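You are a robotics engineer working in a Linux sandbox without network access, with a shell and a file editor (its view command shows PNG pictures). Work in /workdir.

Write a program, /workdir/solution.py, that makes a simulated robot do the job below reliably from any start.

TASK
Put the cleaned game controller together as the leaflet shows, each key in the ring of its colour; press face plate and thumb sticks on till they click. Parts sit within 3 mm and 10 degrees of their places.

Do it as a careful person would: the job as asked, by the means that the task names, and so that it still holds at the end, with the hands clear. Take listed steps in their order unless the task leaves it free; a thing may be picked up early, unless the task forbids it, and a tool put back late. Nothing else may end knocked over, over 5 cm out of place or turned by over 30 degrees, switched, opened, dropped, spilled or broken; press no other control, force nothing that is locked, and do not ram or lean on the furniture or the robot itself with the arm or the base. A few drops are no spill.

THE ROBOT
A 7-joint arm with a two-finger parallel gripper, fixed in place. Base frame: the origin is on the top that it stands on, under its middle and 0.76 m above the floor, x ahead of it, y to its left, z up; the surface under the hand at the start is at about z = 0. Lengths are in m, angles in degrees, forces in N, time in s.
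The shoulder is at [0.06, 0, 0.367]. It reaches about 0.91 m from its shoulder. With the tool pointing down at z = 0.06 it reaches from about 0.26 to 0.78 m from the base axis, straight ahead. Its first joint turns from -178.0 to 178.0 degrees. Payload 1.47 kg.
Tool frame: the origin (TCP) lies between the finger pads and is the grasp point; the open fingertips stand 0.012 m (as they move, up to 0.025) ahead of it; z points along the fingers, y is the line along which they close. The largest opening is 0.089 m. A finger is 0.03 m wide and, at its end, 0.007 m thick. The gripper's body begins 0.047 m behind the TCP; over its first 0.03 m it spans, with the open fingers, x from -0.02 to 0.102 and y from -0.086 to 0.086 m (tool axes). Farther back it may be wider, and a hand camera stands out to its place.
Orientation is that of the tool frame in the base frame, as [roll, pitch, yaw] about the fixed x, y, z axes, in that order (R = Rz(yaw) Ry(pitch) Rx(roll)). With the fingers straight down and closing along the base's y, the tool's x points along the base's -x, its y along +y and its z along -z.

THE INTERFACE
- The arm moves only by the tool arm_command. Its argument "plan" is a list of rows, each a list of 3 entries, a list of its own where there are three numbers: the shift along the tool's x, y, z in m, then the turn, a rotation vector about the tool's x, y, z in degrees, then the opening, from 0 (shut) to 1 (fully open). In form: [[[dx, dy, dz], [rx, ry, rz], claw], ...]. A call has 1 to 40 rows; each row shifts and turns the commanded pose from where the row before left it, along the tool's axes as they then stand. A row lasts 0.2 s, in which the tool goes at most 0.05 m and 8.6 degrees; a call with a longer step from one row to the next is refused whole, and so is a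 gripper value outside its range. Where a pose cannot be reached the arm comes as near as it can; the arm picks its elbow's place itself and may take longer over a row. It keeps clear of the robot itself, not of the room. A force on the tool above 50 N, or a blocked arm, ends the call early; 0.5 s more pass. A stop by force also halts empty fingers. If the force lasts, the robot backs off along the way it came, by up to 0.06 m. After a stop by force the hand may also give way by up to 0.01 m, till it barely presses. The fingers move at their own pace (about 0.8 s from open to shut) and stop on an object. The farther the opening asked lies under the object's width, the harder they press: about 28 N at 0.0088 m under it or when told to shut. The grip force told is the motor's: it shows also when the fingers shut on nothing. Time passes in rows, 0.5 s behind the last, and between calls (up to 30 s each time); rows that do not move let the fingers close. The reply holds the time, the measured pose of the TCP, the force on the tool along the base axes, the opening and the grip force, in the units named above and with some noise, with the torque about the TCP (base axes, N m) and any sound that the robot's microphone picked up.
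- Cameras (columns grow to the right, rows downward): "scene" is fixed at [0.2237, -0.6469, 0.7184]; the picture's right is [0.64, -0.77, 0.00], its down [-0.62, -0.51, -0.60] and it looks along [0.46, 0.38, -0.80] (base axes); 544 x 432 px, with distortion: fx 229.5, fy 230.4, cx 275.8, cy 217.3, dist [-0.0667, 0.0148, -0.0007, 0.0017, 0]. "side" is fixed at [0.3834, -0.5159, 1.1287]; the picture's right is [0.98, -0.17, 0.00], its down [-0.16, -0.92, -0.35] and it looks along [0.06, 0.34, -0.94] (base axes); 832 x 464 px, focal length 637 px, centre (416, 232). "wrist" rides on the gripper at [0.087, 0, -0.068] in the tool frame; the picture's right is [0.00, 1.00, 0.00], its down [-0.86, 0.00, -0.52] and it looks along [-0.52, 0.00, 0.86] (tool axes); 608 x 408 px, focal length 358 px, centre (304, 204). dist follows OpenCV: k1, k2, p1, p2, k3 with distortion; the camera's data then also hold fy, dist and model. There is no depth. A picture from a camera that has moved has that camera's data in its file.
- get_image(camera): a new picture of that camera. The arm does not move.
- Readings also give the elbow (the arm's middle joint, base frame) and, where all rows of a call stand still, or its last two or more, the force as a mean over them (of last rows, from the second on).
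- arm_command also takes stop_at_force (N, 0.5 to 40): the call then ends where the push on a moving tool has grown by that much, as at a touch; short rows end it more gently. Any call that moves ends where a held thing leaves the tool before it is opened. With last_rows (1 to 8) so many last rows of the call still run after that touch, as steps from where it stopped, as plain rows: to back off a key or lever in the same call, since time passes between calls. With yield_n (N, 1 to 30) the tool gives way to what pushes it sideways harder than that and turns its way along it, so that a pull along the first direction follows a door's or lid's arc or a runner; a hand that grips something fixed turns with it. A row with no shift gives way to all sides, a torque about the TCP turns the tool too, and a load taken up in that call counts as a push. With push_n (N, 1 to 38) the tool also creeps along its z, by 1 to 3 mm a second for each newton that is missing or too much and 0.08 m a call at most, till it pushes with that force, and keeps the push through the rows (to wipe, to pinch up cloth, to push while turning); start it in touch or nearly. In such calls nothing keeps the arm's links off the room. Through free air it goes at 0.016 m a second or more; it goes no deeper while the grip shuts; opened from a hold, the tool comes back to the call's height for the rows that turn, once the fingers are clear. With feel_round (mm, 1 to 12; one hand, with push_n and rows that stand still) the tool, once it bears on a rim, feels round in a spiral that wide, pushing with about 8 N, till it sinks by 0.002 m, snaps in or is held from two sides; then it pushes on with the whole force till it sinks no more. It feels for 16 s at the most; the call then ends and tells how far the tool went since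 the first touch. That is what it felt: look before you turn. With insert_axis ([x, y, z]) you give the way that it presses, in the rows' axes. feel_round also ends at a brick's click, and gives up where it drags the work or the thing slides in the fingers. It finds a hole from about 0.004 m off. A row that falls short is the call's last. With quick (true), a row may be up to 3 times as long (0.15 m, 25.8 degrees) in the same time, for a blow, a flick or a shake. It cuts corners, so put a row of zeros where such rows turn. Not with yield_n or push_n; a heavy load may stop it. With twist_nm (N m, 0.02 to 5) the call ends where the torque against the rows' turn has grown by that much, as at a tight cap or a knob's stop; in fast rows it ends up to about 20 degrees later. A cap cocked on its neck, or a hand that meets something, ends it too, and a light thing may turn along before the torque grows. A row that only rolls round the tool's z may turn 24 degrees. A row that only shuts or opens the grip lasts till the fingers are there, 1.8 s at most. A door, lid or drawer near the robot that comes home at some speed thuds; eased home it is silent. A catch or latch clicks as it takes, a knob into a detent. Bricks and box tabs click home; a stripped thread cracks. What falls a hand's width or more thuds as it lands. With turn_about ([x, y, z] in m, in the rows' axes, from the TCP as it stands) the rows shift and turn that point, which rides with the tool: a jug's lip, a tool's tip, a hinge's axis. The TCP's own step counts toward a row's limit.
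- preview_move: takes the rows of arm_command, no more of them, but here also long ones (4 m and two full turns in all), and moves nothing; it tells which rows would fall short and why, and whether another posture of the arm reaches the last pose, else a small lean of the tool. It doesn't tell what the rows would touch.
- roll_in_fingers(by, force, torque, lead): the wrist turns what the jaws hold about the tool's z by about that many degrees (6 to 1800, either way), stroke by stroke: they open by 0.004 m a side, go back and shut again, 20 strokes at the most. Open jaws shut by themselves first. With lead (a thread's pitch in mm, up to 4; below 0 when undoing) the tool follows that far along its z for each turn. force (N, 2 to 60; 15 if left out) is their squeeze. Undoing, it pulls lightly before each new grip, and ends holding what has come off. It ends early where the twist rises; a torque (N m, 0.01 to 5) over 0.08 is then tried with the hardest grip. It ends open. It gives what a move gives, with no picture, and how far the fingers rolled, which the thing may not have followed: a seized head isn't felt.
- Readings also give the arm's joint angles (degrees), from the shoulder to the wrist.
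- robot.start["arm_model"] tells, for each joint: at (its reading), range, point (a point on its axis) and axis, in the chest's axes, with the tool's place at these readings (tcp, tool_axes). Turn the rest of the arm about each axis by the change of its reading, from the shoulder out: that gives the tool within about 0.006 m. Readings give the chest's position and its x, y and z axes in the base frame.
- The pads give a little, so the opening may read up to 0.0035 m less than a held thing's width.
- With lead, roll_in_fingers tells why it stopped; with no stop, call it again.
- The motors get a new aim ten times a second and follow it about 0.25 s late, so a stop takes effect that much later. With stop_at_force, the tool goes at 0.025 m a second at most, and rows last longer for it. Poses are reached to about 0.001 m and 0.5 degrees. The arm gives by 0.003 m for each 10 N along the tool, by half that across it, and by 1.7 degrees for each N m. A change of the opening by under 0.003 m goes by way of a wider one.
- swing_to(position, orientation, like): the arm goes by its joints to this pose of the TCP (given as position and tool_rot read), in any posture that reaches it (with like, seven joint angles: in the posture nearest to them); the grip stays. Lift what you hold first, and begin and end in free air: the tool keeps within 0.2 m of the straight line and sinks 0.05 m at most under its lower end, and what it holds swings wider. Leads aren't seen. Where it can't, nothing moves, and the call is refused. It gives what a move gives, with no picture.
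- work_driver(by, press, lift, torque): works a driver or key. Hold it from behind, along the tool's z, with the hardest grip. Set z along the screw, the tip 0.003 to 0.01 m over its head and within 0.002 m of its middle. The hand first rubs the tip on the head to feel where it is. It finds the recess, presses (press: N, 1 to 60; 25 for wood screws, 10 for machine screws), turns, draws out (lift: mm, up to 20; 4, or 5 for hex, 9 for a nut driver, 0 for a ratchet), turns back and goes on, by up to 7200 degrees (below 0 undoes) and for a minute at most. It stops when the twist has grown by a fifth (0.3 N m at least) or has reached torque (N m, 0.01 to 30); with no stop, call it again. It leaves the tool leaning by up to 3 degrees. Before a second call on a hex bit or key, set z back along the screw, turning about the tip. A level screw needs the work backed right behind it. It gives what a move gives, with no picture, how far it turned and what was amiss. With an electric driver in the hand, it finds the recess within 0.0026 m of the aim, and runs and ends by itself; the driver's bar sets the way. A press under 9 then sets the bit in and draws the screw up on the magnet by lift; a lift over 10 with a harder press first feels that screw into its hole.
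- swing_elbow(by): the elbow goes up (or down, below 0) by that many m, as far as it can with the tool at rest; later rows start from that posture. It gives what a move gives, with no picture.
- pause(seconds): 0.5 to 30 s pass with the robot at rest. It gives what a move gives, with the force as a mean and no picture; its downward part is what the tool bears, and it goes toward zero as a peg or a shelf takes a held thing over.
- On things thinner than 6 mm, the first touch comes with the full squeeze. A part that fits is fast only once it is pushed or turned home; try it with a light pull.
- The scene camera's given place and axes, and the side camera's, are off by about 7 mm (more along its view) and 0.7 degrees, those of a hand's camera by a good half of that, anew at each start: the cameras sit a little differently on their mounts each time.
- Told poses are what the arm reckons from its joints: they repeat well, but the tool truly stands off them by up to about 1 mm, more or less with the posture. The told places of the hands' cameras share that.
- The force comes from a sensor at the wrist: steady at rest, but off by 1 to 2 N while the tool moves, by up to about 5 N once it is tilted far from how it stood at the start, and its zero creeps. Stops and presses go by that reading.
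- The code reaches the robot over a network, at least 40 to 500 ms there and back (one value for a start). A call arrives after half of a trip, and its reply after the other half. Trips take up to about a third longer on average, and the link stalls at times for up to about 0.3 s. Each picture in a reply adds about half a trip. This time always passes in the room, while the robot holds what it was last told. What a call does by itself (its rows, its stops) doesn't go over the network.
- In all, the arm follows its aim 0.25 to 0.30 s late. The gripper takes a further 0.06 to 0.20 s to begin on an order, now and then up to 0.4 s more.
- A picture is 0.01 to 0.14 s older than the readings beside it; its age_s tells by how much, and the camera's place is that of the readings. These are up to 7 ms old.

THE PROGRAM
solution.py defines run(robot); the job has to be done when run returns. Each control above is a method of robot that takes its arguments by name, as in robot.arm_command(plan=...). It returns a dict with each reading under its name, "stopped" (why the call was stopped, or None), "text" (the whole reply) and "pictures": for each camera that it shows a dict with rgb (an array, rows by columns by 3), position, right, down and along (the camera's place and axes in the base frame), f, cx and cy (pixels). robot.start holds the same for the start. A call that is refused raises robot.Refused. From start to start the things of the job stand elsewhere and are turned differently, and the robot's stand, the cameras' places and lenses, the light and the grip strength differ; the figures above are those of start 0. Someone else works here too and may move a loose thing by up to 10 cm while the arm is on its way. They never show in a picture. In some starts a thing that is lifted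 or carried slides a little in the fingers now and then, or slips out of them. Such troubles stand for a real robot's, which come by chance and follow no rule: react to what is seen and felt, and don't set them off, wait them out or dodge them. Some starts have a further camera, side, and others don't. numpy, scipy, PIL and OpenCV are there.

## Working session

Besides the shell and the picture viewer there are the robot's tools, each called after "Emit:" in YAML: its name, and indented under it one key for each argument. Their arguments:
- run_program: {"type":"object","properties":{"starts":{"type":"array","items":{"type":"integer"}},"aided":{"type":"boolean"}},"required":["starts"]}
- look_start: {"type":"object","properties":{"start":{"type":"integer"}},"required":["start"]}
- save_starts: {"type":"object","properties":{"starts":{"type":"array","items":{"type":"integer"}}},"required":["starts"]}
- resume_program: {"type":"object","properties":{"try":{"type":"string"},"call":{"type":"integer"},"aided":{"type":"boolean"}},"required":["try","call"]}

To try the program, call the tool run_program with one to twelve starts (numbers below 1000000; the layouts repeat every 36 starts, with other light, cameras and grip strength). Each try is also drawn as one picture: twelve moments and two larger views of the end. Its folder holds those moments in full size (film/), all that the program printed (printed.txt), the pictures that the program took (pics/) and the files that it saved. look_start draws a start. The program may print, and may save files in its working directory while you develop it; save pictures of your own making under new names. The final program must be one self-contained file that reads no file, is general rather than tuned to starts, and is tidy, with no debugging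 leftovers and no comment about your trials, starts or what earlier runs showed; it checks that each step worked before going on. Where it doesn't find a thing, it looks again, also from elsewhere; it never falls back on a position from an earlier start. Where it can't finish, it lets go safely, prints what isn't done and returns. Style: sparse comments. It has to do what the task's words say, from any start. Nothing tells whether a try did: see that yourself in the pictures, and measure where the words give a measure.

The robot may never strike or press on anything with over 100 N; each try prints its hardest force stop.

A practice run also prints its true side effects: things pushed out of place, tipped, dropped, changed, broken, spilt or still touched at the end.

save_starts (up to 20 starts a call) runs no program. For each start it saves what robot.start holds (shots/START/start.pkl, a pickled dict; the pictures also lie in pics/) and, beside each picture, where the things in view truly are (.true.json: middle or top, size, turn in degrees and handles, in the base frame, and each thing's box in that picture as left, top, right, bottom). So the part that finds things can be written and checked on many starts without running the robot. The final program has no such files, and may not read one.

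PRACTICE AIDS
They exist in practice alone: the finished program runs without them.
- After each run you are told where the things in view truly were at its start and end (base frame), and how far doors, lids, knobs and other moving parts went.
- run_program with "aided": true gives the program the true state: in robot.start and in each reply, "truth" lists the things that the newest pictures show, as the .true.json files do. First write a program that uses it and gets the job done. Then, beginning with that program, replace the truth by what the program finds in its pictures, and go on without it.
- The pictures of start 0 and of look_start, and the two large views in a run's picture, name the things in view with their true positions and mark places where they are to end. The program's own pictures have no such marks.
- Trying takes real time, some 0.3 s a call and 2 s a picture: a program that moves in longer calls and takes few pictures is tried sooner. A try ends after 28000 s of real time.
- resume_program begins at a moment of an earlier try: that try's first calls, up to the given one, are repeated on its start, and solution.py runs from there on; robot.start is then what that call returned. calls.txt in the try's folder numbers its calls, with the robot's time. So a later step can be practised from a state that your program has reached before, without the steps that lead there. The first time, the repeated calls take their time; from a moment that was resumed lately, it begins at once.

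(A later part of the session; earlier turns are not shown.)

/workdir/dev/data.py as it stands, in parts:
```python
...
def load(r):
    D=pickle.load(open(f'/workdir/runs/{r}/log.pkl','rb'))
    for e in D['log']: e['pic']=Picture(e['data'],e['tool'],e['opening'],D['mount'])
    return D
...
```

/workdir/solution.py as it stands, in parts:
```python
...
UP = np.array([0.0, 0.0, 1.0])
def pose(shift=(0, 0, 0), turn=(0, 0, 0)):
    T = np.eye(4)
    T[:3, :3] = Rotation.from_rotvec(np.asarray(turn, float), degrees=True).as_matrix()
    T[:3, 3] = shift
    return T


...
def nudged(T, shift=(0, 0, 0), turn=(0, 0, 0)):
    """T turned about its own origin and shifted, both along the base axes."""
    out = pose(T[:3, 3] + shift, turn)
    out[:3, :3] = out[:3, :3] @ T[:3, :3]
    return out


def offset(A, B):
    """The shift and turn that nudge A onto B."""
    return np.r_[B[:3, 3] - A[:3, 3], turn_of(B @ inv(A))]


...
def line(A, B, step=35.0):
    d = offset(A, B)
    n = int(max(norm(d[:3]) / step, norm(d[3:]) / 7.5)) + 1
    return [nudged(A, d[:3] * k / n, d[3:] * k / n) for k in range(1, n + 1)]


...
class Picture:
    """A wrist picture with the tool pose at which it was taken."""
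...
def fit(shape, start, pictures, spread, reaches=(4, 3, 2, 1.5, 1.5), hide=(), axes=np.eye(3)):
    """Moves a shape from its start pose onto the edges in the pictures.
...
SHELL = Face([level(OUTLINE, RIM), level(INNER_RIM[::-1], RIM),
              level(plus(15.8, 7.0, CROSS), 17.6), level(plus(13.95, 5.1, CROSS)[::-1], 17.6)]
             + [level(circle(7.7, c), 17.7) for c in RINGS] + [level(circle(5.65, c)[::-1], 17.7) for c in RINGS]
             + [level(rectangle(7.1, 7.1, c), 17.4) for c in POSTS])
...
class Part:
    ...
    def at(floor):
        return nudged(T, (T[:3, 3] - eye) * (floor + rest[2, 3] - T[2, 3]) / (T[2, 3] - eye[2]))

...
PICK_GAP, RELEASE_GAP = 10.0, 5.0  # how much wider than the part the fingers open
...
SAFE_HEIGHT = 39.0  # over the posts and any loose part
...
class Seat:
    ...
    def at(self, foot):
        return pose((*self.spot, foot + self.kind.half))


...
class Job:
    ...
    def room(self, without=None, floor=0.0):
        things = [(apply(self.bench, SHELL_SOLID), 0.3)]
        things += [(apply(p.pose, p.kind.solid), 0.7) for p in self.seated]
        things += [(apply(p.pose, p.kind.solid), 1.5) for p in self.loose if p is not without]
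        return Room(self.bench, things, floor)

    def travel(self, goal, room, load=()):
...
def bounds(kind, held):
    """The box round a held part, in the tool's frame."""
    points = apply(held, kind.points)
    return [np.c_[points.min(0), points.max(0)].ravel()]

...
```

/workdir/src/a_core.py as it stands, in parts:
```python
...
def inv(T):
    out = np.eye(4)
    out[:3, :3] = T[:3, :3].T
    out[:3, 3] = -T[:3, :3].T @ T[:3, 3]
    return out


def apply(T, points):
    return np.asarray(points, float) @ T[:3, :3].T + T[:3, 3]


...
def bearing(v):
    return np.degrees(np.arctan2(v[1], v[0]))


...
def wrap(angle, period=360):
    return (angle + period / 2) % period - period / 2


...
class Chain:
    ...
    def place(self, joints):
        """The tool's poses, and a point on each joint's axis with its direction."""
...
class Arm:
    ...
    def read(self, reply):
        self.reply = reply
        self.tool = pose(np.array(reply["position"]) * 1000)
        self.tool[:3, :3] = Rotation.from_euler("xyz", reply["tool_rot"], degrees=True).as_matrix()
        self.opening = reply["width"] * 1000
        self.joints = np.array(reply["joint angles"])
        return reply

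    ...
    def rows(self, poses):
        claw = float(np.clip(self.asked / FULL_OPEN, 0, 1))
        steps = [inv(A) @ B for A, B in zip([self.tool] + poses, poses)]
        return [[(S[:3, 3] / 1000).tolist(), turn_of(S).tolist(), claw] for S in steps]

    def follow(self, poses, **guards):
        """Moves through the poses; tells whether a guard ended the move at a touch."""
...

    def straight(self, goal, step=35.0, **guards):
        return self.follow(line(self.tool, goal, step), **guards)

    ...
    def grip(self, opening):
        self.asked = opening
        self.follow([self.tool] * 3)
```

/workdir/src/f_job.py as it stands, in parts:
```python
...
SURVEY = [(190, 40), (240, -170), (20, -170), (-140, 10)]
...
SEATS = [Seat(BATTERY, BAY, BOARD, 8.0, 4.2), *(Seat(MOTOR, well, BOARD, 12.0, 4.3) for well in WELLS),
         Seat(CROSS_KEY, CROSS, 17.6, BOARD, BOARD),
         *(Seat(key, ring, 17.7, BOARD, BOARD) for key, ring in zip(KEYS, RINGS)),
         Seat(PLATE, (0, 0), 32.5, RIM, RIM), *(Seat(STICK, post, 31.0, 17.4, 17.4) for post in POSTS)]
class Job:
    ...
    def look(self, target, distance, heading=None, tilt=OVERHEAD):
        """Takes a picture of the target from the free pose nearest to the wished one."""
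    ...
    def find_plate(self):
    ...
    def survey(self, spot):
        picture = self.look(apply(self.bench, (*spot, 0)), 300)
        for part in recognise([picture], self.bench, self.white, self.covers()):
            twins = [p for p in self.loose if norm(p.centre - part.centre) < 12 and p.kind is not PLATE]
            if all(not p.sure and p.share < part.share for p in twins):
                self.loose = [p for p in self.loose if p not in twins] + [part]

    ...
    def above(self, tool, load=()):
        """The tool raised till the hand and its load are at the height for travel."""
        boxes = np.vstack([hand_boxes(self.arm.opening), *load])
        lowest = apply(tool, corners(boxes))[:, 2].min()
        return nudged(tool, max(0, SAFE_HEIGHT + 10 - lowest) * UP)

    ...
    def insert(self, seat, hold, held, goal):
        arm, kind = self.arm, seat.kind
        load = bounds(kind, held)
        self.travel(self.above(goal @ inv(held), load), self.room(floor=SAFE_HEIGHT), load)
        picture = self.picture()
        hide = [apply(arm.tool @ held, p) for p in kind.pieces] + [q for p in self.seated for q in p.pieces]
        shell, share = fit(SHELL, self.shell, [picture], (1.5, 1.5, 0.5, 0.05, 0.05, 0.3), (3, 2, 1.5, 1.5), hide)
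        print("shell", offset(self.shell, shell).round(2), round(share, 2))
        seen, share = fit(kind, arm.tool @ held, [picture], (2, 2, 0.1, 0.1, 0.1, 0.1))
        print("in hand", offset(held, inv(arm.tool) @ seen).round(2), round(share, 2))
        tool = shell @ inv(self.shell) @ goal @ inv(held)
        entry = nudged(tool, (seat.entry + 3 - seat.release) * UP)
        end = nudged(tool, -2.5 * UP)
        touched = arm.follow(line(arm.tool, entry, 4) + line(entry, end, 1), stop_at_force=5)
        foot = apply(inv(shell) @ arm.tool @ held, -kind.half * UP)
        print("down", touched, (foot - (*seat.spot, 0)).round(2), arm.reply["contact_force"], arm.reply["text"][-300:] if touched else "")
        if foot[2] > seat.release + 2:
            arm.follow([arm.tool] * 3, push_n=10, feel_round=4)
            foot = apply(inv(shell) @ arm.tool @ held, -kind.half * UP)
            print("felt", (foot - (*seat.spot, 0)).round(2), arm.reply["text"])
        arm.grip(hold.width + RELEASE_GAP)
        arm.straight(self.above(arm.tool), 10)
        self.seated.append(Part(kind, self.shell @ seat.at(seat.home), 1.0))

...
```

```bash
cd /workdir/runs/014_start0; grep -v -E "^(chest|elbow|joint|moment|position|tool_rot|width|grip_force|stopped in)" printed.txt | cut -c1-150; ls pics | tr '\n' ' '; head -c 1500 calls.txt
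```

```text
[('face plate', [-182.0, 0.0, 5.0], np.float64(1.0)), ('thumb stick', [199.0, 11.0, 12.0], np.float64(0.78)), ('thumb stick', [237.0, 77.0, 12.0], np.
TROUBLE no hold
cpu 2.7 time 70.8
hold motor [-0.   0.  26.3] 25.9
hover motor [-0.61  0.37  0.   -0.   -0.   -0.  ] 0.78
gripped 15.9 16 26.1 [ 0.03  0.31  0.01  0.16  0.04 -0.  ]
shell [ 0.16 -0.02  0.29  0.    0.   -0.01] 0.91
in hand [ 0.06  0.02 -0.01  0.01  0.01 -0.  ] 0.89
down True [ 0.58  0.26 11.05] [-0.4, -0.3, 0.3] w a turn about the tool's z of: [220.0, -250.0]
cpu 5.8 time 104.4
hold motor [-0.   0.  26.3] 25.9
hover motor [ 0.31  0.06 -0.    0.    0.   -0.  ] 0.86
gripped 15.9 16 25.5 [ 0.14 -0.42  0.52 -0.11 -0.04  0.02]
shell [ 0.1   0.33  0.11  0.01 -0.03 -0.01] 0.9
in hand [-0.12  0.04 -0.01  0.    0.01 -0.  ] 0.93
down False [ 1.   -0.73 10.93] [-0.7, 0.6, 2.1] 
cpu 3.6 time 139.5
hold cross key [ 0.   0.  22.7] 4.4
hover cross key [-0.55 -0.41 -0.    0.01  0.   -0.25] 0.76
gripped 25.5 25 25.0 [-0.11 -0.36 -0.24 -0.13  0.36 -0.1 ]
shell [ 0.12  0.02  0.28 -0.01 -0.03 -0.04] 1.0
in hand [ 0.08  0.08 -0.03 -0.    0.02  0.02] 0.68
down True [ 0.52  0.13 15.48] [-0.2, 0.1, 0.0] w a turn about the tool's z of: [310.0, -140.0]
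TROUBLE stopped in row 3: it sank and bears again, or is held from two sides; the commanded pose is now the measured one
cpu 2.9 time 181.3
hold blue key [-0.   0.  22.2] 7.4
hover blue key [ 0.4   1.62  0.   -0.    0.    0.  ] 0.69
gripped 10.7 10.8 22.9 [ 0.16 -0.44 -0.21  0.02 -0.02  0.04]
shell [ 1.62 -0.2   0.08 -0.    0.02  0.55] 0.8
in hand [ 0.2  -0.01 -0.01 -0.    0.   -0.  ] 0.54
down True [ 0.37  0.29 16.32] [0.0, -0.9, 0.9] w a turn about the tool's z of: [350.0, -100.0]
TROUBLE stopped in row 3: it sank and bears again, or is held from two sides; the commanded pose is now the measured one
cpu 3.3 time 214.8
hold red key [-0.   0.  23.2] 8.5
hover red key [-0.07  0.43  0.   -0.   -0.   -0.  ] 0.85
gripped 10.7 10.8 21.9 [ 0.15 -0.24  0.5   0.11 -0.03 -0.1 ]
shell [-0.09  0.12  0.7   0.01 -0.   -0.45] 0.37
in hand [-0.1   0.1  -0.01 -0.    0.01  0.  ] 0.47
down True [ 0.1  -0.27 16.59] [-0.2, 0.0, 0.2] ow a turn about the tool's z of: [70.0, -360.0]
TROUBLE stopped in row 3: it sank and bears again, or is held from two sides; the commanded pose is now the measured one
cpu 4.7 time 257.4
hold yellow key [-0.   0.  23.2] 8.5
hover yellow key [-0.16 -0.05  0.   -0.   -0.   -0.  ] 0.73
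gripped 10.7 10.8 22.7 [-0.   -0.05  0.42  0.37  0.22  0.27]
shell [ 0.07  0.91 -0.1   0.    0.01  0.63] 0.87
in hand [ 0.04  0.   -0.    0.    0.    0.  ] 0.7
down True [ 0.26  0.32 23.17] [0.0, -0.3, 0.0] low a turn about the tool's z of: [360.0, -90.0]
TROUBLE stopped in row 3: it sank and bears again, or is held from two sides; the commanded pose is now the measured one
cpu 3.3 time 292.8
hold green key [-0.   0.  22.2] 7.4
hover green key [-0.16  0.86  0.    0.    0.   -0.  ] 0.86
gripped 10.7 10.8 21.8 [-0.43 -0.14  0.67  0.03 -0.02  0.12]
shell [-0.51 -0.28 -0.65  0.01  0.01  0.28] 0.25
in hand [-0.47 -0.1  -0.01  0.    0.   -0.  ] 0.52
down True [ 0.47 -0.26 24.76] [-0.3, 0.1, 0.9] low a turn about the tool's z of: [360.0, -70.0]
felt [-0.17  0.52 24.86] time: 341.5
contact_force: [2.1, 0.2, 7.2]
mean force: [-1.13, -0.08, 7.52]
the tool went since the first touch: [-0.0001, 0.0006, 0.0006]
cpu 2.8 time 344.3
000_scene.json 000_scene.png 000_side.json 000_side.png 000_wrist.json 000_wrist.png 008_wrist.json 008_wrist.png 011_wrist.json 011_wrist.png 013_wrist.json 013_wrist.png 016_wrist.json 016_wrist.png 018_wrist.json 018_wrist.png 021_wrist.json 021_wrist.png 023_wrist.json 023_wrist.png 026_wrist.json 026_wrist.png 030_wrist.json 030_wrist.png 033_wrist.json 033_wrist.png 037_wrist.json 037_wrist.png 040_wrist.json 040_wrist.png 044_wrist.json 044_wrist.png 049_wrist.json 049_wrist.png 055_wrist.json 055_wrist.png 057_wrist.json 057_wrist.png 061_wrist.json 061_wrist.png 069_wrist.json 069_wrist.png 079_wrist.json 079_wrist.png 086_wrist.json 086_wrist.png 090_wrist.json 090_wrist.png 096_wrist.json 096_wrist.png 104_wrist.json 104_wrist.png 107_wrist.json 107_wrist.png 112_wrist.json 112_wrist.png 118_wrist.json 118_wrist.png 125_wrist.json 125_wrist.png 127_wrist.json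 127_wrist.png 131_wrist.json 131_wrist.png 137_wrist.json 137_wrist.png 146_wrist.json 146_wrist.png 150_wrist.json 150_wrist.png 156_wrist.json 156_wrist.png 162_wrist.json 162_wrist.png 170_wrist.json 170_wrist.png 172_wrist.json 172_wrist.png 176_wrist.json 176_wrist.png 182_wrist.json 182_wrist.png 191_wrist.json 191_wrist.png 195_wrist.json 195_wrist.png 198_wrist.json 198_wrist.png 204_wrist.json 204_wrist.png 212_wrist.json 212_wrist.png 214_wrist.json 214_wrist.png 1 2.0 s swing_to
2 4.1 s swing_to
3 6.5 s swing_to
4 8.1 s swing_to
5 9.6 s swing_to
6 11.2 s swing_to
7 11.2 s get_image
8 13.4 s swing_to
9 13.4 s get_image
10 16.2 s swing_to
11 16.3 s get_image
12 19.4 s swing_to
13 19.5 s get_image
14 22.6 s swing_to
15 22.7 s get_image
16 25.8 s swing_to
17 25.9 s get_image
18 28.3 s swing_to
19 28.4 s get_image
20 31.0 s swing_to
21 31.1 s get_image
22 34.1 s swing_to
23 36.1 s swing_to
24 36.2 s get_image
25 43.8 s swing_to
26 43.9 s get_image
27 47.8 s swing_to
28 49.1 s swing_to
29 49.1 s get_image
30 54.4 s swing_to
31 54.5 s get_image
32 60.2 s swing_to
33 61.4 s swing_to
34 61.5 s get_image
35 63.8 s swing_to
36 65.1 s swing_to
37 66.5 s swing_to
38 66.6 s get_image
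39 70.1 s arm_command
40 70.8 s arm_command
41 72.4 s swing_to
42 74.1 s swing_to
43 74.1 s get_image
44 75.4 s swing_to
45 75.5 s get_image
46 81.9 s arm_command
47 85.9 s swing_to
48 85.9 s get_image
49 89.6 s arm_command
50 91.7 s arm_command
51 93.6 s arm_command
52 96.3 s swing_to
53 97.8 s swing_to
54 97.9 s get_image
55 101.6 s arm_command
56 103.0 s arm_command
57 104.4 s arm_command
58 106.0 s swing_to
59 107.3 s swing_to
60 108.8 s swing_to
61 109.8 s swing_to
62 109.9 s get_image
63 111.0 s swing_to
64 112.4 s swing_to
65 113.8 s swing_to
66 115.2 s swing_to
67 116.2 s swing_to
68 116.3 s get_image
69 120.7 s arm_command
70 124.8 s swing_to
71 124.9 s get_image
72 128.7 s arm_command
73 130.3 s arm_command
74 132.3 s arm_command
75 133.6 s swing_to
76 133.7
```

View /workdir/runs/014_start0/film.png

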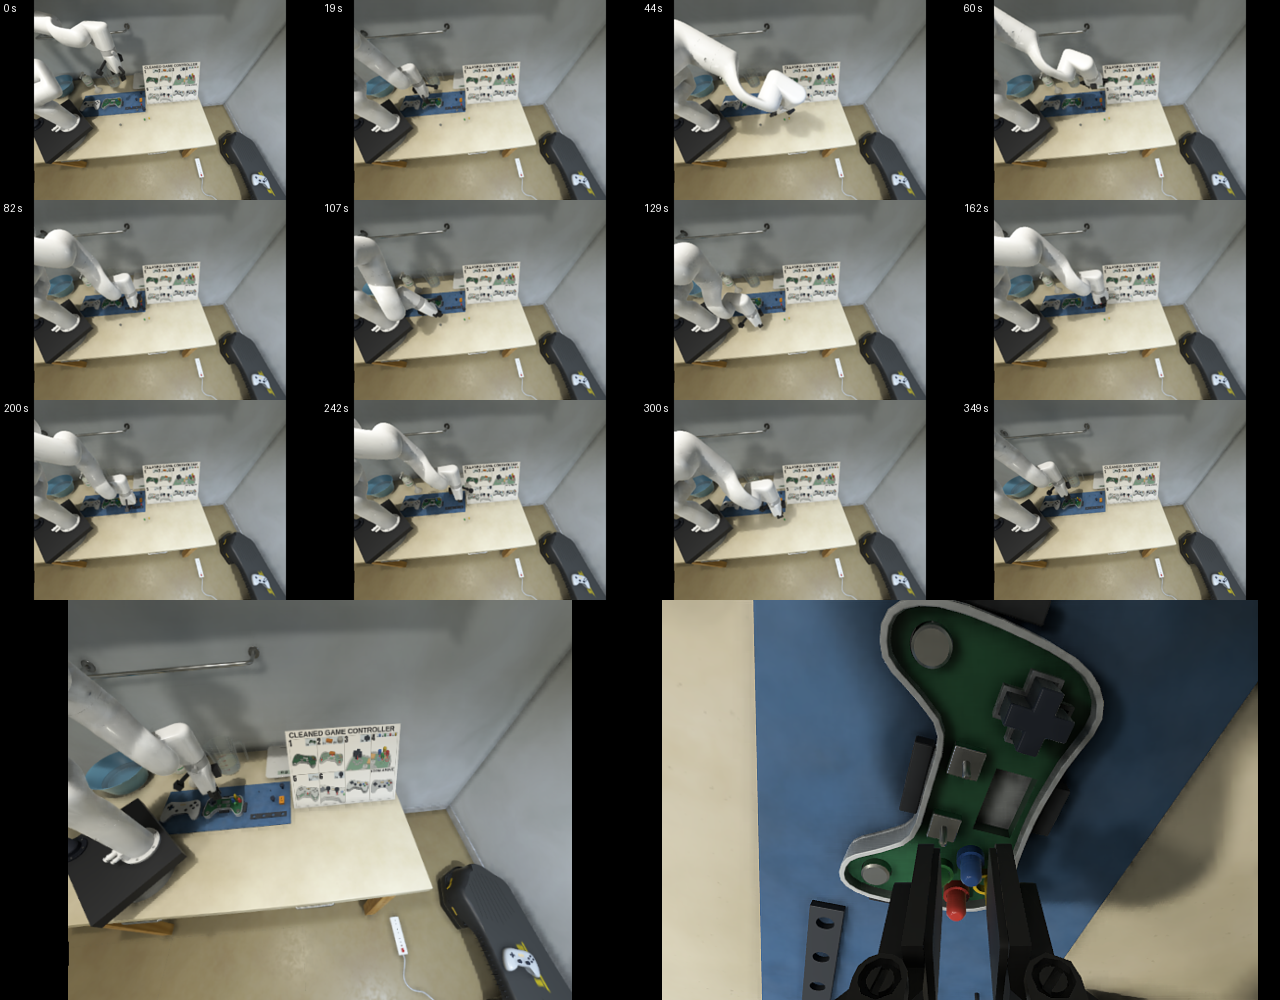

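```bash
cd /workdir/runs/014_start0/pics; ls *wrist.png | tail -22 | tr '\n' ' '; python /workdir/dev/mos.py 2>&1 | head -3; cat /workdir/dev/mos.py
```

```text
104_wrist.png 107_wrist.png 112_wrist.png 118_wrist.png 125_wrist.png 127_wrist.png 131_wrist.png 137_wrist.png 146_wrist.png 150_wrist.png 156_wrist.png 162_wrist.png 170_wrist.png 172_wrist.png 176_wrist.png 182_wrist.png 191_wrist.png 195_wrist.png 198_wrist.png 204_wrist.png 212_wrist.png 214_wrist.png Traceback (most recent call last):
  File "/workdir/dev/mos.py", line 13, in <module>
    cols=int(sys.argv[1]);sc=float(sys.argv[2]);fs=sys.argv[3:]
import cv2,numpy as np,sys
def mosaic(ims,cols,out,sc=1.0,labels=None):
    ims=[cv2.resize(i,None,fx=sc,fy=sc,interpolation=cv2.INTER_AREA if sc<1 else cv2.INTER_CUBIC) for i in ims]
    H=max(i.shape[0] for i in ims);W=max(i.shape[1] for i in ims)
    o=np.zeros((H*((len(ims)+cols-1)//cols),W*cols,3),np.uint8)
    for k,i in enumerate(ims):
        if i.ndim==2: i=cv2.cvtColor(i,cv2.COLOR_GRAY2BGR)
        i=i.copy()
        cv2.putText(i,str(labels[k] if labels else k),(3,14),0,0.5,(0,0,255),1)
        o[k//cols*H:k//cols*H+i.shape[0],k%cols*W:k%cols*W+i.shape[1]]=i
    cv2.imwrite(out,o)
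if __name__=='__main__':
    cols=int(sys.argv[1]);sc=float(sys.argv[2]);fs=sys.argv[3:]
    mosaic([cv2.imread(f) for f in fs],cols,'/tmp/m.png',sc,[f.split('/')[-1][:-4] for f in fs])
```

```bash
cd /workdir/runs/014_start0/pics; python /workdir/dev/mos.py 3 1 061_wrist.png 069_wrist.png 096_wrist.png 112_wrist.png 118_wrist.png 137_wrist.png 162_wrist.png 204_wrist.png 212_wrist.png
```

```text
(no output)
```

View /tmp/m.png

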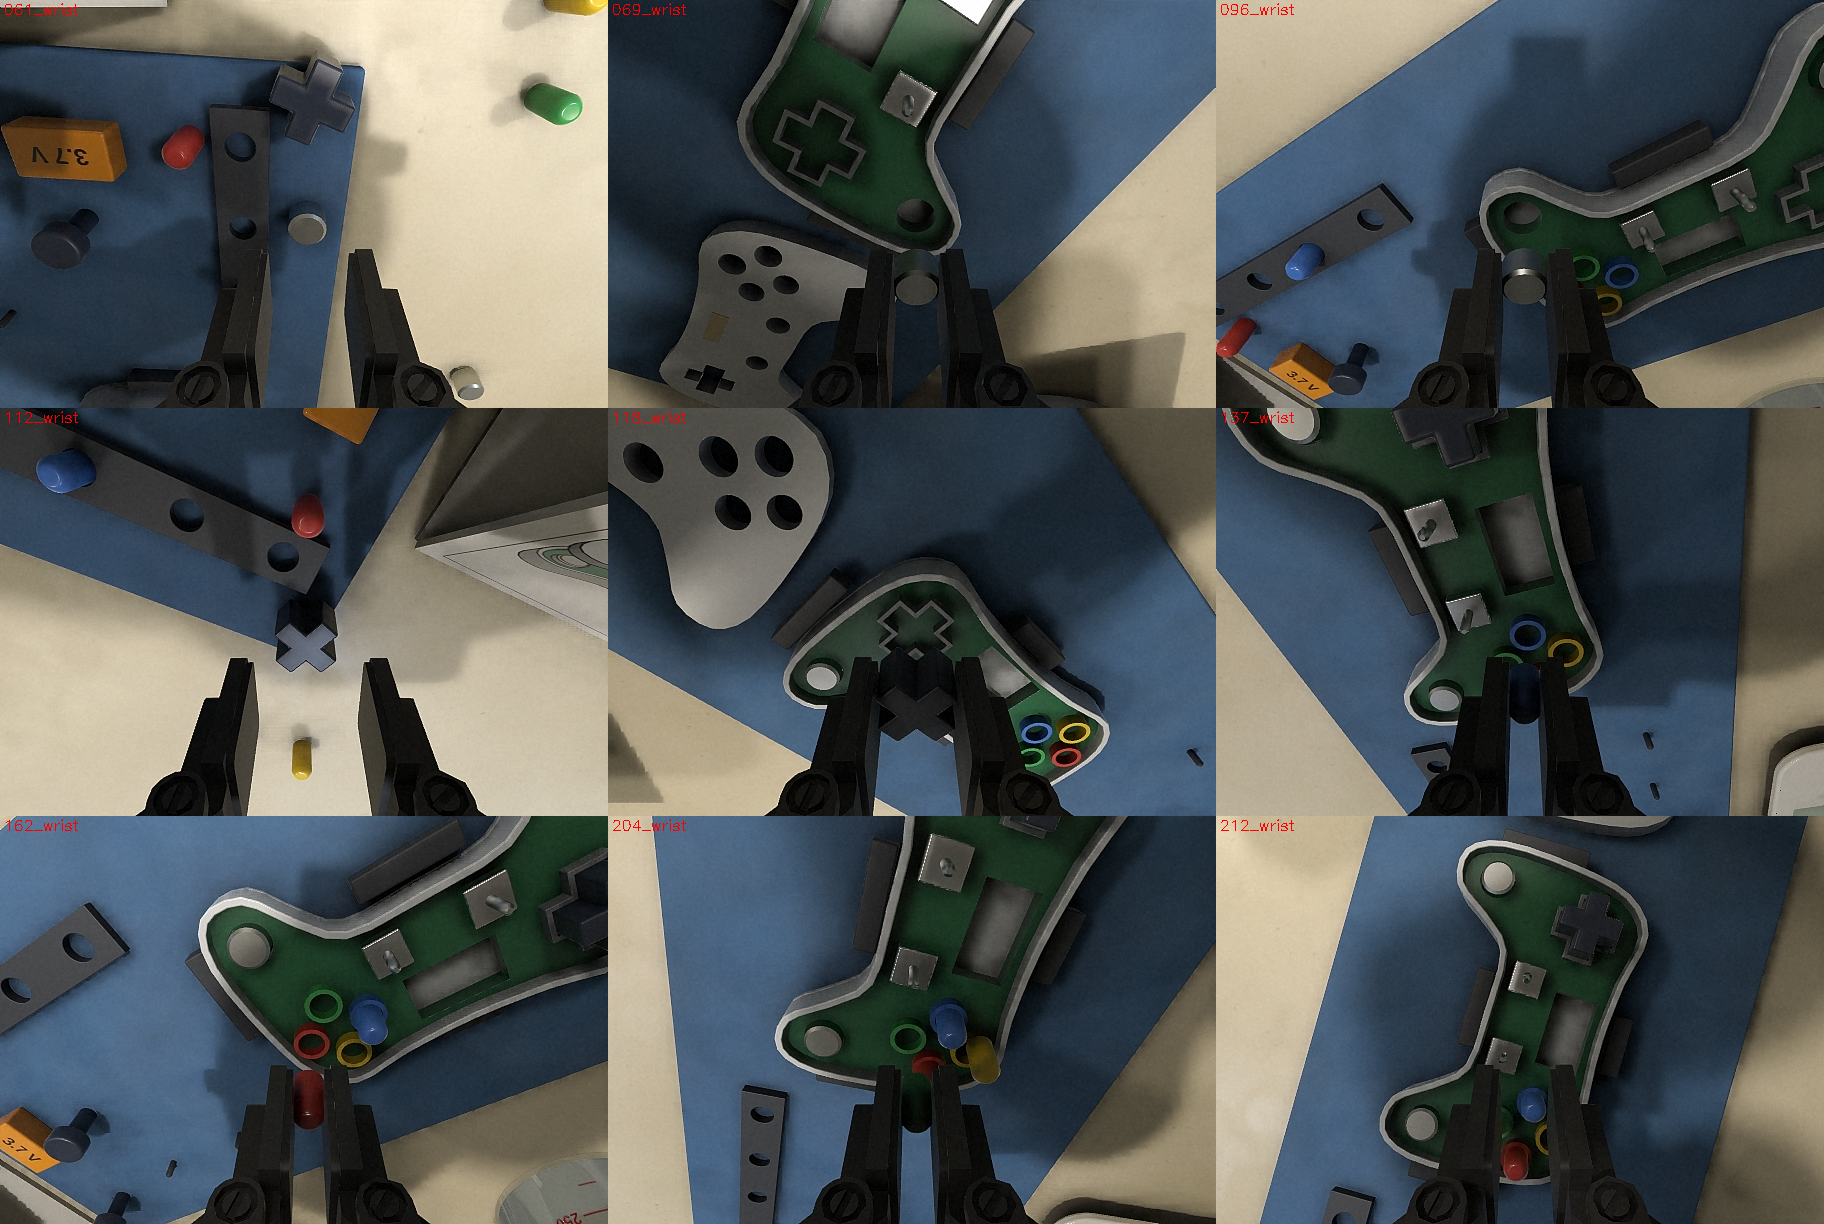

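```bash
cd /workdir; python - <<'E'
p='src/a_core.py'; s=open(p).read()
s=s.replace('''    def straight(self''','''    def feel(self, **how):
        """Stands still while the tool pushes or feels its way along its z."""
        return self.read(self.robot.arm_command(plan=self.rows([self.tool] * 3), **how))["stopped"] or ""

    def straight(self''')
open(p,'w').write(s)
p='src/f_job.py'; s=open(p).read()
s=s.replace('''            arm.follow([arm.tool] * 3, push_n=10, feel_round=4)
''','''            why = arm.feel(push_n=10, feel_round=4)
''').replace('''.round(2), arm.reply["text"])''','''.round(2), why[:80], arm.reply["contact_force"], arm.reply.get("the tool went since the first touch"), arm.reply["time"])''')
s=s.replace(''', arm.reply["contact_force"], arm.reply["text"][-300:] if touched else "")''',''', arm.reply["contact_force"], arm.reply["time"])''')
open(p,'w').write(s)
E
cat > dev/x2.py <<'E'

import pickle,time,traceback
def tell(job,rep):
    for t in rep.get('truth',[]):
        if 'centre' in t and any(w in t['name'] for w in ('key','motor','stick','battery','plate')):
            c=apply(inv(job.shell),np.array(t['centre'])*1000)
            if abs(c[0])<90 and abs(c[1])<55: print('   truth',t['name'],c.round(1),t.get('tilt'),t.get('foot_top_z'),round(wrap(t['yaw']-bearing(job.shell[:3,0]))))
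def run(robot):
    np.set_printoptions(suppress=True,linewidth=200)
    job = Job(robot)
    job.__dict__.update(pickle.load(open('/workdir/runs/014_start0/state.pkl','rb'))); job.bench=job.shell
    job.find_plate(); job.survey(SURVEY[0]); job.survey(SURVEY[1])
    for seat in SEATS[3:]:
        t=time.process_time()
        try: job.place(seat)
        except Trouble as e:
            print('TROUBLE',e); job.arm.grip(job.arm.opening+8); job.arm.straight(job.above(job.arm.tool),10)
        print('cpu',round(time.process_time()-t,1),'time',job.arm.reply['time'])
        if seat in SEATS[7:]:
            job.look(apply(job.shell,(0,0,18)),200); tell(job,robot.get_image(camera='wrist'))
E
cat src/[a-z]_*.py dev/x2.py > solution.py; sed -n 76,80p runs/014_start0/calls.txt
```

```text
76 133.7 s get_image
77 137.0 s arm_command
78 138.3 s arm_command
79 139.5 s arm_command
80 141.2 s swing_to
```

Emit:
resume_program:
  try: "014_start0"
  call: 81
  aided: true

```text
start 0: the program ran to its end; ended at 424 s after 153 calls; force stops 0; side effects: none; picture: runs/015_start0/film.png
truly, at the start (base frame, m): rumble motor middle [0.274, -0.212, 0.007], turned -74.0 degrees; rumble motor middle [0.434, -0.219, 0.013], turned -41.0 degrees; orange battery middle [0.52, -0.173, 0.013], turned 45.0 degrees; yellow push key middle [0.442, -0.338, 0.01], turned 103.0 degrees; red push key middle [0.491, -0.209, 0.016], turned -60.0 degrees; green push key middle [0.413, -0.319, 0.01], turned -33.0 degrees; blue push key middle [0.423, -0.168, 0.016], turned -45.0 degrees; cross key middle [0.474, -0.256, 0.016], turned 115.0 degrees; face plate middle [0.22, 0.117, 0.011], turned -45.0 degrees; thumb stick middle [0.571, -0.125, 0.018], turned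 170.0 degrees; thumb stick middle [0.498, -0.144, 0.018], turned 75.0 degrees; controller shell middle [0.349, -0.011, 0.022], turned -45.0 degrees; blue work mat middle [0.354, -0.007, 0.008], turned -45.0 degrees; kitchen scale tare button middle [0.675, -0.11, 0.019], slid to -0.0 (shut 0.0, open 0.002); measuring jug middle [0.516, 0.163, 0.073], turned -35.0 degrees; kitchen scale middle [0.697, -0.01, 0.009], turned -45.0 degrees
truly, at the end (base frame, m): 
truly, parts that move: kitchen scale tare button slides from 0 (shut) to 2 (open) mm: -0 at the start, -0 to -0 on the way, -0 at the end; right bench drawer slides from 0 (shut) to 310 (open) mm: 0 at the start, 0 to 0 on the way, 0 at the end; left bench drawer slides from 0 (shut) to 310 (open) mm: 0 at the start, 0 to 0 on the way, 0 at the end
hover blue key [-0.24 -0.19  0.   -0.    0.    0.  ] 0.77
gripped 10.7 10.8 23.5 [ 0.66  0.67  0.36 -0.01  0.11  0.46]
shell [ 0.27 -0.13 -0.06 -0.    0.01  0.05] 0.83
in hand [ 0.16 -0.14 -0.01 -0.    0.   -0.  ] 0.3
down True [ 0.19 -0.15 11.77] [0.0, -0.2, 0.2] 216.5
cpu 3.6 time 219.1
hold red key [-0.   0.  23.2] 8.5
hover red key [-0.31  0.42  0.   -0.   -0.    0.  ] 0.79
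gripped 10.7 10.8 22.6 [ 0.44 -0.1   1.21 -0.15 -0.06 -0.05]
shell [-0.07  0.18  0.02 -0.   -0.01  0.16] 0.93
in hand [-0.44 -0.09 -0.   -0.    0.   -0.  ] 0.65
down True [ 0.39  0.61 11.04] [0.0, -0.1, 0.2] 252.0
cpu 4.3 time 254.8
hold yellow key [-10.5   0.   23.2] 10.0
hover yellow key [-0.04  0.07  0.    0.   -0.   -0.  ] 0.85
gripped 10.7 10.8 22.3 [ 0.42  0.28  0.02 -0.08 -0.26  0.06]
shell [ 0.05 -0.04 -0.11  0.01 -0.01  0.09] 0.95
in hand [ 0.23  0.03 -0.    0.    0.   -0.  ] 0.77
down True [ 0.66 -0.13 16.7 ] [-0.3, -0.3, -0.2] 284.3
felt [-2.86  2.06  9.31]  [-2.8, -9.2, 7.5] [-0.0005, 0.0048, -0.0026] 301.9
cpu 4.1 time 305.7
hold green key [-10.5   0.   23.2] 10.0
hover green key [-0.21 -0.11  0.    0.   -0.   -0.  ] 0.9
gripped 10.7 10.8 21.8 [-0.13  0.06  0.23  0.13 -0.01 -0.01]
shell [-0.4  -0.36  1.5  -0.    0.01  0.54] 0.42
in hand [-0.05 -0.04 -0.01 -0.    0.01 -0.  ] 0.45
down True [ 1.24  1.09 15.87] [0.0, -0.1, 0.6] 335.1
felt [-1.94  2.68  9.28] stopped in row 3: it sank and bears again, or is held from two sides; the comman [0.5, 0.0, 0.5] [-0.0019, 0.0034, -0.0067] 340.6
cpu 5.2 time 343.4
hold face plate [ 0.  13.5 18.3] 5.2
hover face plate [ 0.01  0.02 -0.01 -0.02 -0.02 -0.05] 0.96
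gripped 58.8 58.2 24.9 [ 0.41 -0.3  -0.09  0.29 -0.22 -0.01]
shell [-0.58 -0.49  0.    0.   -0.    0.1 ] 0.74
in hand [ 0.27  0.37  0.08 -0.09  0.06  0.09] 0.9
down True [ 0.17  0.95 32.62] [-0.1, 0.1, 0.3] 366.7
felt [-1.48  0.07 18.5 ] stopped in row 3: it sank and bears again, or is held from two sides; the comman [0.5, -0.6, -0.2] [-0.002, 0.0005, -0.0137] 371.1
cpu 1.6 time 373.8
hold thumb stick [ 0.   0.  27.4] 8.3
hover thumb stick [-0.06 -0.03 -0.   -0.    0.    0.  ] 0.9
gripped 18.9 18.8 23.1 [ 0.59  0.1   1.09 -0.04 -0.02 -0.08]
shell [0. 0. 0. 0. 0. 0.] 0.0
in hand [ 0.04  0.13  0.   -0.02  0.   -0.  ] 0.8
down True [-0.15  0.32 30.62] [0.1, -0.4, 1.0] 401.5
felt [-2.2  -1.07 18.22] stopped in row 3: it sank and bears again, or is held from two sides; the comman [1.0, -0.7, 0.3] [-0.0025, 0.0008, -0.0123] 406.5
cpu 3.3 time 408.7
TROUBLE no hold
cpu 2.6 time 421.0
```

```bash
cd /workdir/runs/015_start0; cat printed.txt | head -12; grep -c truth printed.txt; cd pics; ls *wrist.png | tail -22 | tr '\n' ' '; python /workdir/dev/mos.py 3 1 $(ls *wrist.png | tail -17 | sed -n '1p;2p;5p;6p;10p;11p;13p;14p;17p')
```

```text
hold cross key [ 0.   0.  22.7] 4.4
hover cross key [-0.   -0.01 -0.   -0.   -0.    0.08] 0.8
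gripped 25.5 25 24.8 [ 0.09 -0.3   0.55 -0.08 -0.21 -0.05]
shell [ 0.14  0.37  0.34 -0.01 -0.03 -0.03] 0.98
in hand [-0.48  0.1  -0.03  0.01  0.02  0.01] 0.74
down True [ 0.92  0.76 15.73] [-0.3, -0.2, 0.2] 187.3
felt [ 0.34 -0.53 10.73] stopped in row 3: it sank and bears again, or is held from two sides; the comman [0.2, -0.4, 0.7] [-0.0009, -0.0004, -0.0049] 190.6
cpu 3.4 time 193.1
hold blue key [-0.   0.  22.2] 7.4
hover blue key [-0.24 -0.19  0.   -0.    0.    0.  ] 0.77
gripped 10.7 10.8 23.5 [ 0.66  0.67  0.36 -0.01  0.11  0.46]
shell [ 0.27 -0.13 -0.06 -0.    0.01  0.05] 0.83
0
191_wrist.png 199_wrist.png 202_wrist.png 206_wrist.png 211_wrist.png 219_wrist.png 220_wrist.png 222_wrist.png 227_wrist.png 233_wrist.png 240_wrist.png 241_wrist.png 243_wrist.png 245_wrist.png 248_wrist.png 255_wrist.png 262_wrist.png 263_wrist.png 267_wrist.png 269_wrist.png 274_wrist.png 275_wrist.png 
```

View /tmp/m.png

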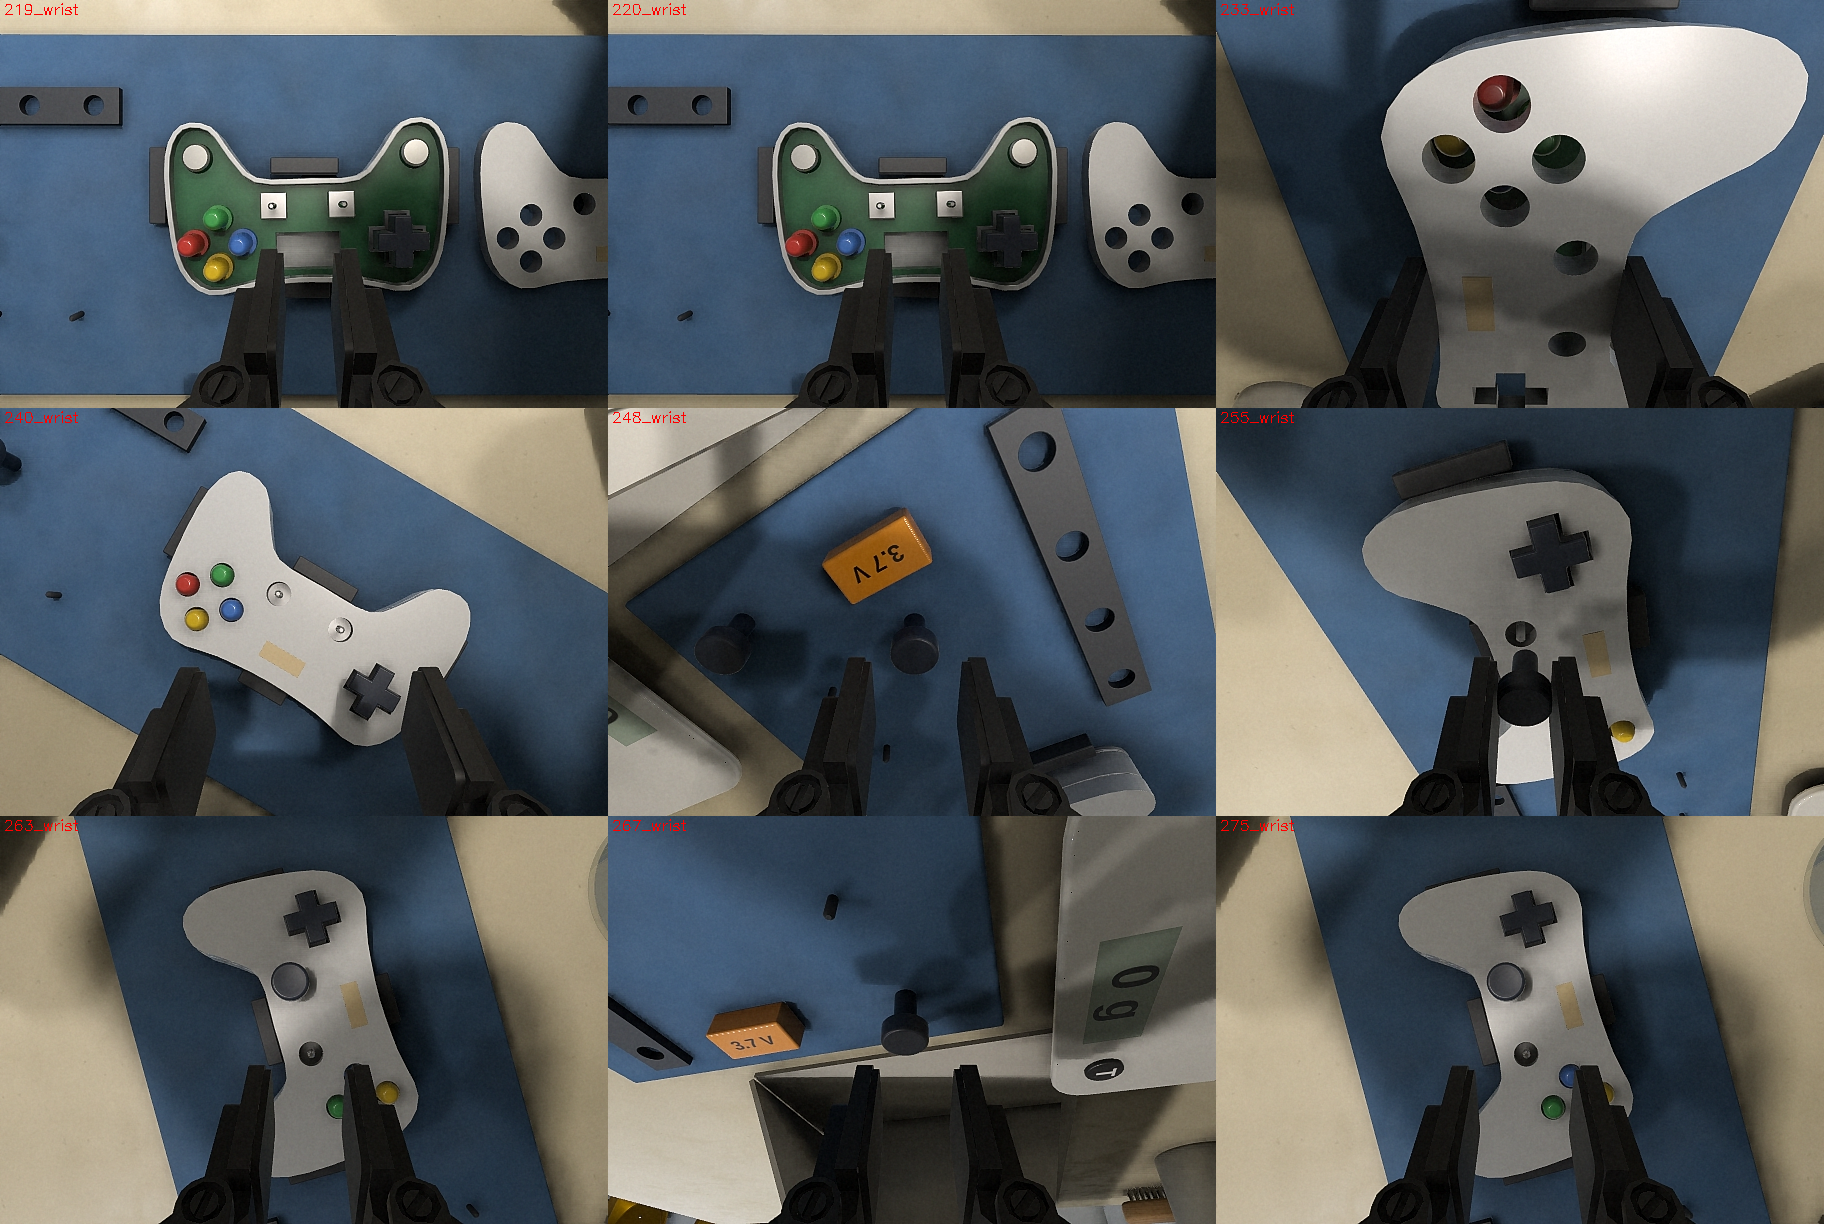

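```bash
cd /workdir; cat > dev/x3.py <<'E'

import pickle,time,traceback
LOG=[]
def run(robot):
    np.set_printoptions(suppress=True,linewidth=200,precision=2)
    job = Job(robot); arm=job.arm
    job.__dict__.update(pickle.load(open('/workdir/runs/014_start0/state.pkl','rb'))); job.bench=job.shell
    def picture():
        data=robot.get_image(camera='wrist')['pictures']['wrist']
        LOG.append(dict(data=data,tool=arm.tool,opening=arm.opening)); return Picture(data,arm.tool,arm.opening,job.mount)
    job.picture=picture
    for cam in ('scene','side'): print(cam,[t['name'] for t in robot.get_image(camera=cam).get('truth',[])])
    job.find_plate(); job.survey(SURVEY[0]); job.survey(SURVEY[1])
    def insert(seat,hold,held,goal):
        kind=seat.kind; load = bounds(kind, held)
        job.travel(job.above(goal @ inv(held), load), job.room(floor=SAFE_HEIGHT), load)
        def look():
            picture = job.picture(); LOG[-1].update(tag='seat',held=held,kind=kind.name)
            hide = [apply(arm.tool @ held, p) for p in kind.pieces] + [q for p in job.seated for q in p.pieces]
            LOG[-1]['hide']=hide
            shell, share = fit(SHELL, job.shell, [picture], (1.5, 1.5, 0.5, 0.05, 0.05, 0.3), (3, 2, 1.5, 1.5), hide)
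            seen, sh2 = fit(kind, arm.tool @ held, [picture], (2, 2, 0.1, 0.1, 0.1, 0.1))
            print(" shell", offset(job.shell, shell).round(2), round(share, 2),"in hand", offset(held, inv(arm.tool) @ seen).round(2)[:3], round(sh2, 2))
        look(); hover=arm.tool
        tool=goal@inv(held)
        def where():
            d=offset(tool,arm.tool); R=tool[:3,:3]
            return 'xy %s z %.2f rot %s F %s'%((d[:3]@R)[:2],d[2]+seat.release,d[3:],np.array(arm.reply['contact_force'])@R)
        for k,off in enumerate(((0,0),(1.2,0),(0,-1.2))):
            T=tool@pose((*off,0))
            entry = nudged(T, (seat.entry + 3 - seat.release) * UP)
            touched = arm.follow(line(arm.tool, entry, 4) + line(entry, nudged(T,2*UP), 1), stop_at_force=5)
            print(' try',off,touched,where())
            if touched:
                why=arm.feel(push_n=6,yield_n=2) if k!=1 else arm.feel(push_n=6)
                print('    push',k!=1,why[:60],where(),arm.reply['time'])
                why=arm.feel(push_n=6,yield_n=2) if k!=1 else arm.feel(push_n=6)
                print('    push',k!=1,why[:60],where(),arm.reply['time'])
            if k==0 and offset(tool,arm.tool)[2]<3:
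                mid=nudged(arm.tool,(1.5-offset(tool,arm.tool)[2])*UP); arm.straight(mid)
                for d in ((1,0),(-1,0),(0,1),(0,-1)):
                    t=arm.straight(mid@pose((3*d[0],3*d[1],0)),0.25,stop_at_force=3); print('    probe',d,t,where()); arm.straight(mid)
            arm.straight(nudged(arm.tool,9*UP),3)
        arm.straight(hover,8); look()
        arm.follow(line(arm.tool, nudged(tool,9*UP), 4) + line(nudged(tool,9*UP), nudged(tool,2*UP), 1), stop_at_force=5)
        arm.feel(push_n=6,yield_n=2); print(' final',where())
        arm.grip(hold.width + RELEASE_GAP)
        arm.straight(job.above(arm.tool), 10)
        job.seated.append(Part(kind, job.shell @ seat.at(seat.home), 1.0))
    job.insert=insert
    try:
      for seat in SEATS[3:8]:
        try: job.place(seat)
        except Trouble as e:
            print('TROUBLE',e); job.arm.grip(job.arm.opening+8); job.arm.straight(job.above(job.arm.tool),10)
    finally: pickle.dump(dict(log=LOG,mount=job.mount,shell=job.shell),open('log.pkl','wb'))
    rep=robot.get_image(camera='scene'); print([(t['name'],t['centre']) for t in rep.get('truth',[])])
E
cat src/[a-z]_*.py dev/x3.py > solution.py
```

```text
(no output)
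```

Emit:
resume_program:
  try: "014_start0"
  call: 81
  aided: true

```text
start 0: the program ran to its end; ended at 429 s after 165 calls; force stops 0; side effects: none; picture: runs/016_start0/film.png
truly, at the start (base frame, m): rumble motor middle [0.274, -0.212, 0.007], turned -74.0 degrees; rumble motor middle [0.434, -0.219, 0.013], turned -41.0 degrees; orange battery middle [0.52, -0.173, 0.013], turned 45.0 degrees; yellow push key middle [0.442, -0.338, 0.01], turned 103.0 degrees; red push key middle [0.491, -0.209, 0.016], turned -60.0 degrees; green push key middle [0.413, -0.319, 0.01], turned -33.0 degrees; blue push key middle [0.423, -0.168, 0.016], turned -45.0 degrees; cross key middle [0.474, -0.256, 0.016], turned 115.0 degrees; face plate middle [0.22, 0.117, 0.011], turned -45.0 degrees; thumb stick middle [0.571, -0.125, 0.018], turned 170.0 degrees; thumb stick middle [0.498, -0.144, 0.018], turned 75.0 degrees; controller shell middle [0.349, -0.011, 0.022], turned -45.0 degrees; blue work mat middle [0.354, -0.007, 0.008], turned -45.0 degrees; kitchen scale tare button middle [0.675, -0.11, 0.019], slid to -0.0 (shut 0.0, open 0.002); measuring jug middle [0.516, 0.163, 0.073], turned -35.0 degrees; kitchen scale middle [0.697, -0.01, 0.009], turned -45.0 degrees
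truly, at the end (base frame, m): 
truly, parts that move: kitchen scale tare button slides from 0 (shut) to 2 (open) mm: -0 at the start, -0 to -0 on the way, -0 at the end; right bench drawer slides from 0 (shut) to 310 (open) mm: 0 at the start, 0 to 0 on the way, 0 at the end
.15 -0.26  0.07] F [ 0.82 -0.22  0.3 ] 309.2
    push True  xy [0.54 0.05] z 11.92 rot [ 0.15 -0.26  0.07] F [ 2.38  1.48 -8.  ] 310.4
    probe (1, 0) True xy [1.21 0.09] z 11.92 rot [ 0.15 -0.26  0.07] F [ 0.05 -0.09 -0.2 ]
    probe (-1, 0) False xy [-2.44 -0.39] z 12.72 rot [ 0.24 -0.21  0.07] F [0.84 0.14 0.6 ]
    probe (0, 1) False xy [0.36 1.57] z 14.12 rot [ 0.11 -0.4  -0.04] F [-1.02 -2.43  1.  ]
    probe (0, -1) False xy [ 1.04 -2.43] z 12.92 rot [ 0.2  -0.35  0.07] F [-0.   0.  -0.1]
 try (1.2, 0) True xy [ 1.01 -0.37] z 17.32 rot [-0.14  0.04  0.07] F [ 0.56 -0.37  0.3 ]
    push False  xy [ 0.3  -0.54] z 17.12 rot [-0.09 -0.05  0.07] F [ 0.19  1.27 -4.7 ] 332.3
    push False  xy [ 0.3  -0.54] z 17.12 rot [-0.09 -0.05  0.07] F [ 0.38  1.14 -4.6 ] 333.5
 try (0, -1.2) True xy [-0.6  -1.18] z 17.32 rot [-0.14  0.04  0.07] F [ 0.25 -0.43 -0.  ]
    push True  xy [-0.55 -1.26] z 17.22 rot [-0.09 -0.05  0.17] F [ 0.96  1.94 -7.1 ] 338.2
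    push True  xy [-0.5  -1.35] z 17.22 rot [-0.09 -0.05  0.17] F [ 0.63  1.52 -7.5 ] 339.4
 shell [-0.39  0.93 -0.09 -0.   -0.   -0.18] 0.93 in hand [ 0.1  -0.04 -0.  ] 0.62
 final xy [-0.35  0.58] z 11.82 rot [-0.14  0.04  0.07] F [ 2.25  1.3  -8.3 ]
hold yellow key [-10.5   0.   23.2] 10.0
hover yellow key [-0.45 -0.07  0.    0.   -0.   -0.  ] 0.83
gripped 10.7 10.8 22.3 [ 0.22  0.41  0.92 -0.09 -0.15 -0.21]
 shell [-0.3   1.06 -0.22  0.   -0.02 -0.3 ] 0.92 in hand [-0.07  0.09 -0.  ] 0.71
 try (0, 0) True xy [-0.71  1.28] z 16.99 rot [-0.21 -0.21  0.27] F [-0.49  0.5   0.  ]
    push True  xy [-0.49  1.49] z 16.99 rot [-0.28 -0.14  0.27] F [-1.63 -1.06 -5.7 ] 379.0
    push True  xy [-0.42  1.56] z 16.99 rot [-0.28 -0.14  0.27] F [-1.34 -0.92 -5.5 ] 380.2
 try (1.2, 0) True xy [0.57 0.  ] z 16.69 rot [ 0.14  0.14 -0.23] F [-0.35 -0.07 -0.3 ]
    push False  xy [ 0.35 -0.07] z 16.29 rot [ 0.07  0.21 -0.23] F [-1.77 -1.48 -5.2 ] 385.1
    push False  xy [ 0.35 -0.35] z 12.49 rot [ 0.14  0.14 -0.23] F [-0.64 -0.07  0.2 ] 386.3
 try (0, -1.2) False xy [-0.   -0.85] z 13.69 rot [ 0.14  0.14 -0.23] F [-0.35  0.35  0.6 ]
 shell [-0.04  1.03 -0.26  0.   -0.03 -0.21] 0.94 in hand [-0.12  0.1  -0.  ] 0.65
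 final xy [0.07 1.06] z 16.89 rot [-0.21 -0.35 -0.14] F [-0.43 -1.27 -4.7 ]
hold green key [-10.5   0.   23.2] 10.0
hover green key [ 0.18  0.08  0.    0.    0.   -0.  ] 0.86
gripped 10.7 10.8 21.8 [ 0.49  0.58  1.47 -0.04  0.01 -0.11]
TROUBLE the held thing left the tool; the commanded pose is now the measured one
[]
```

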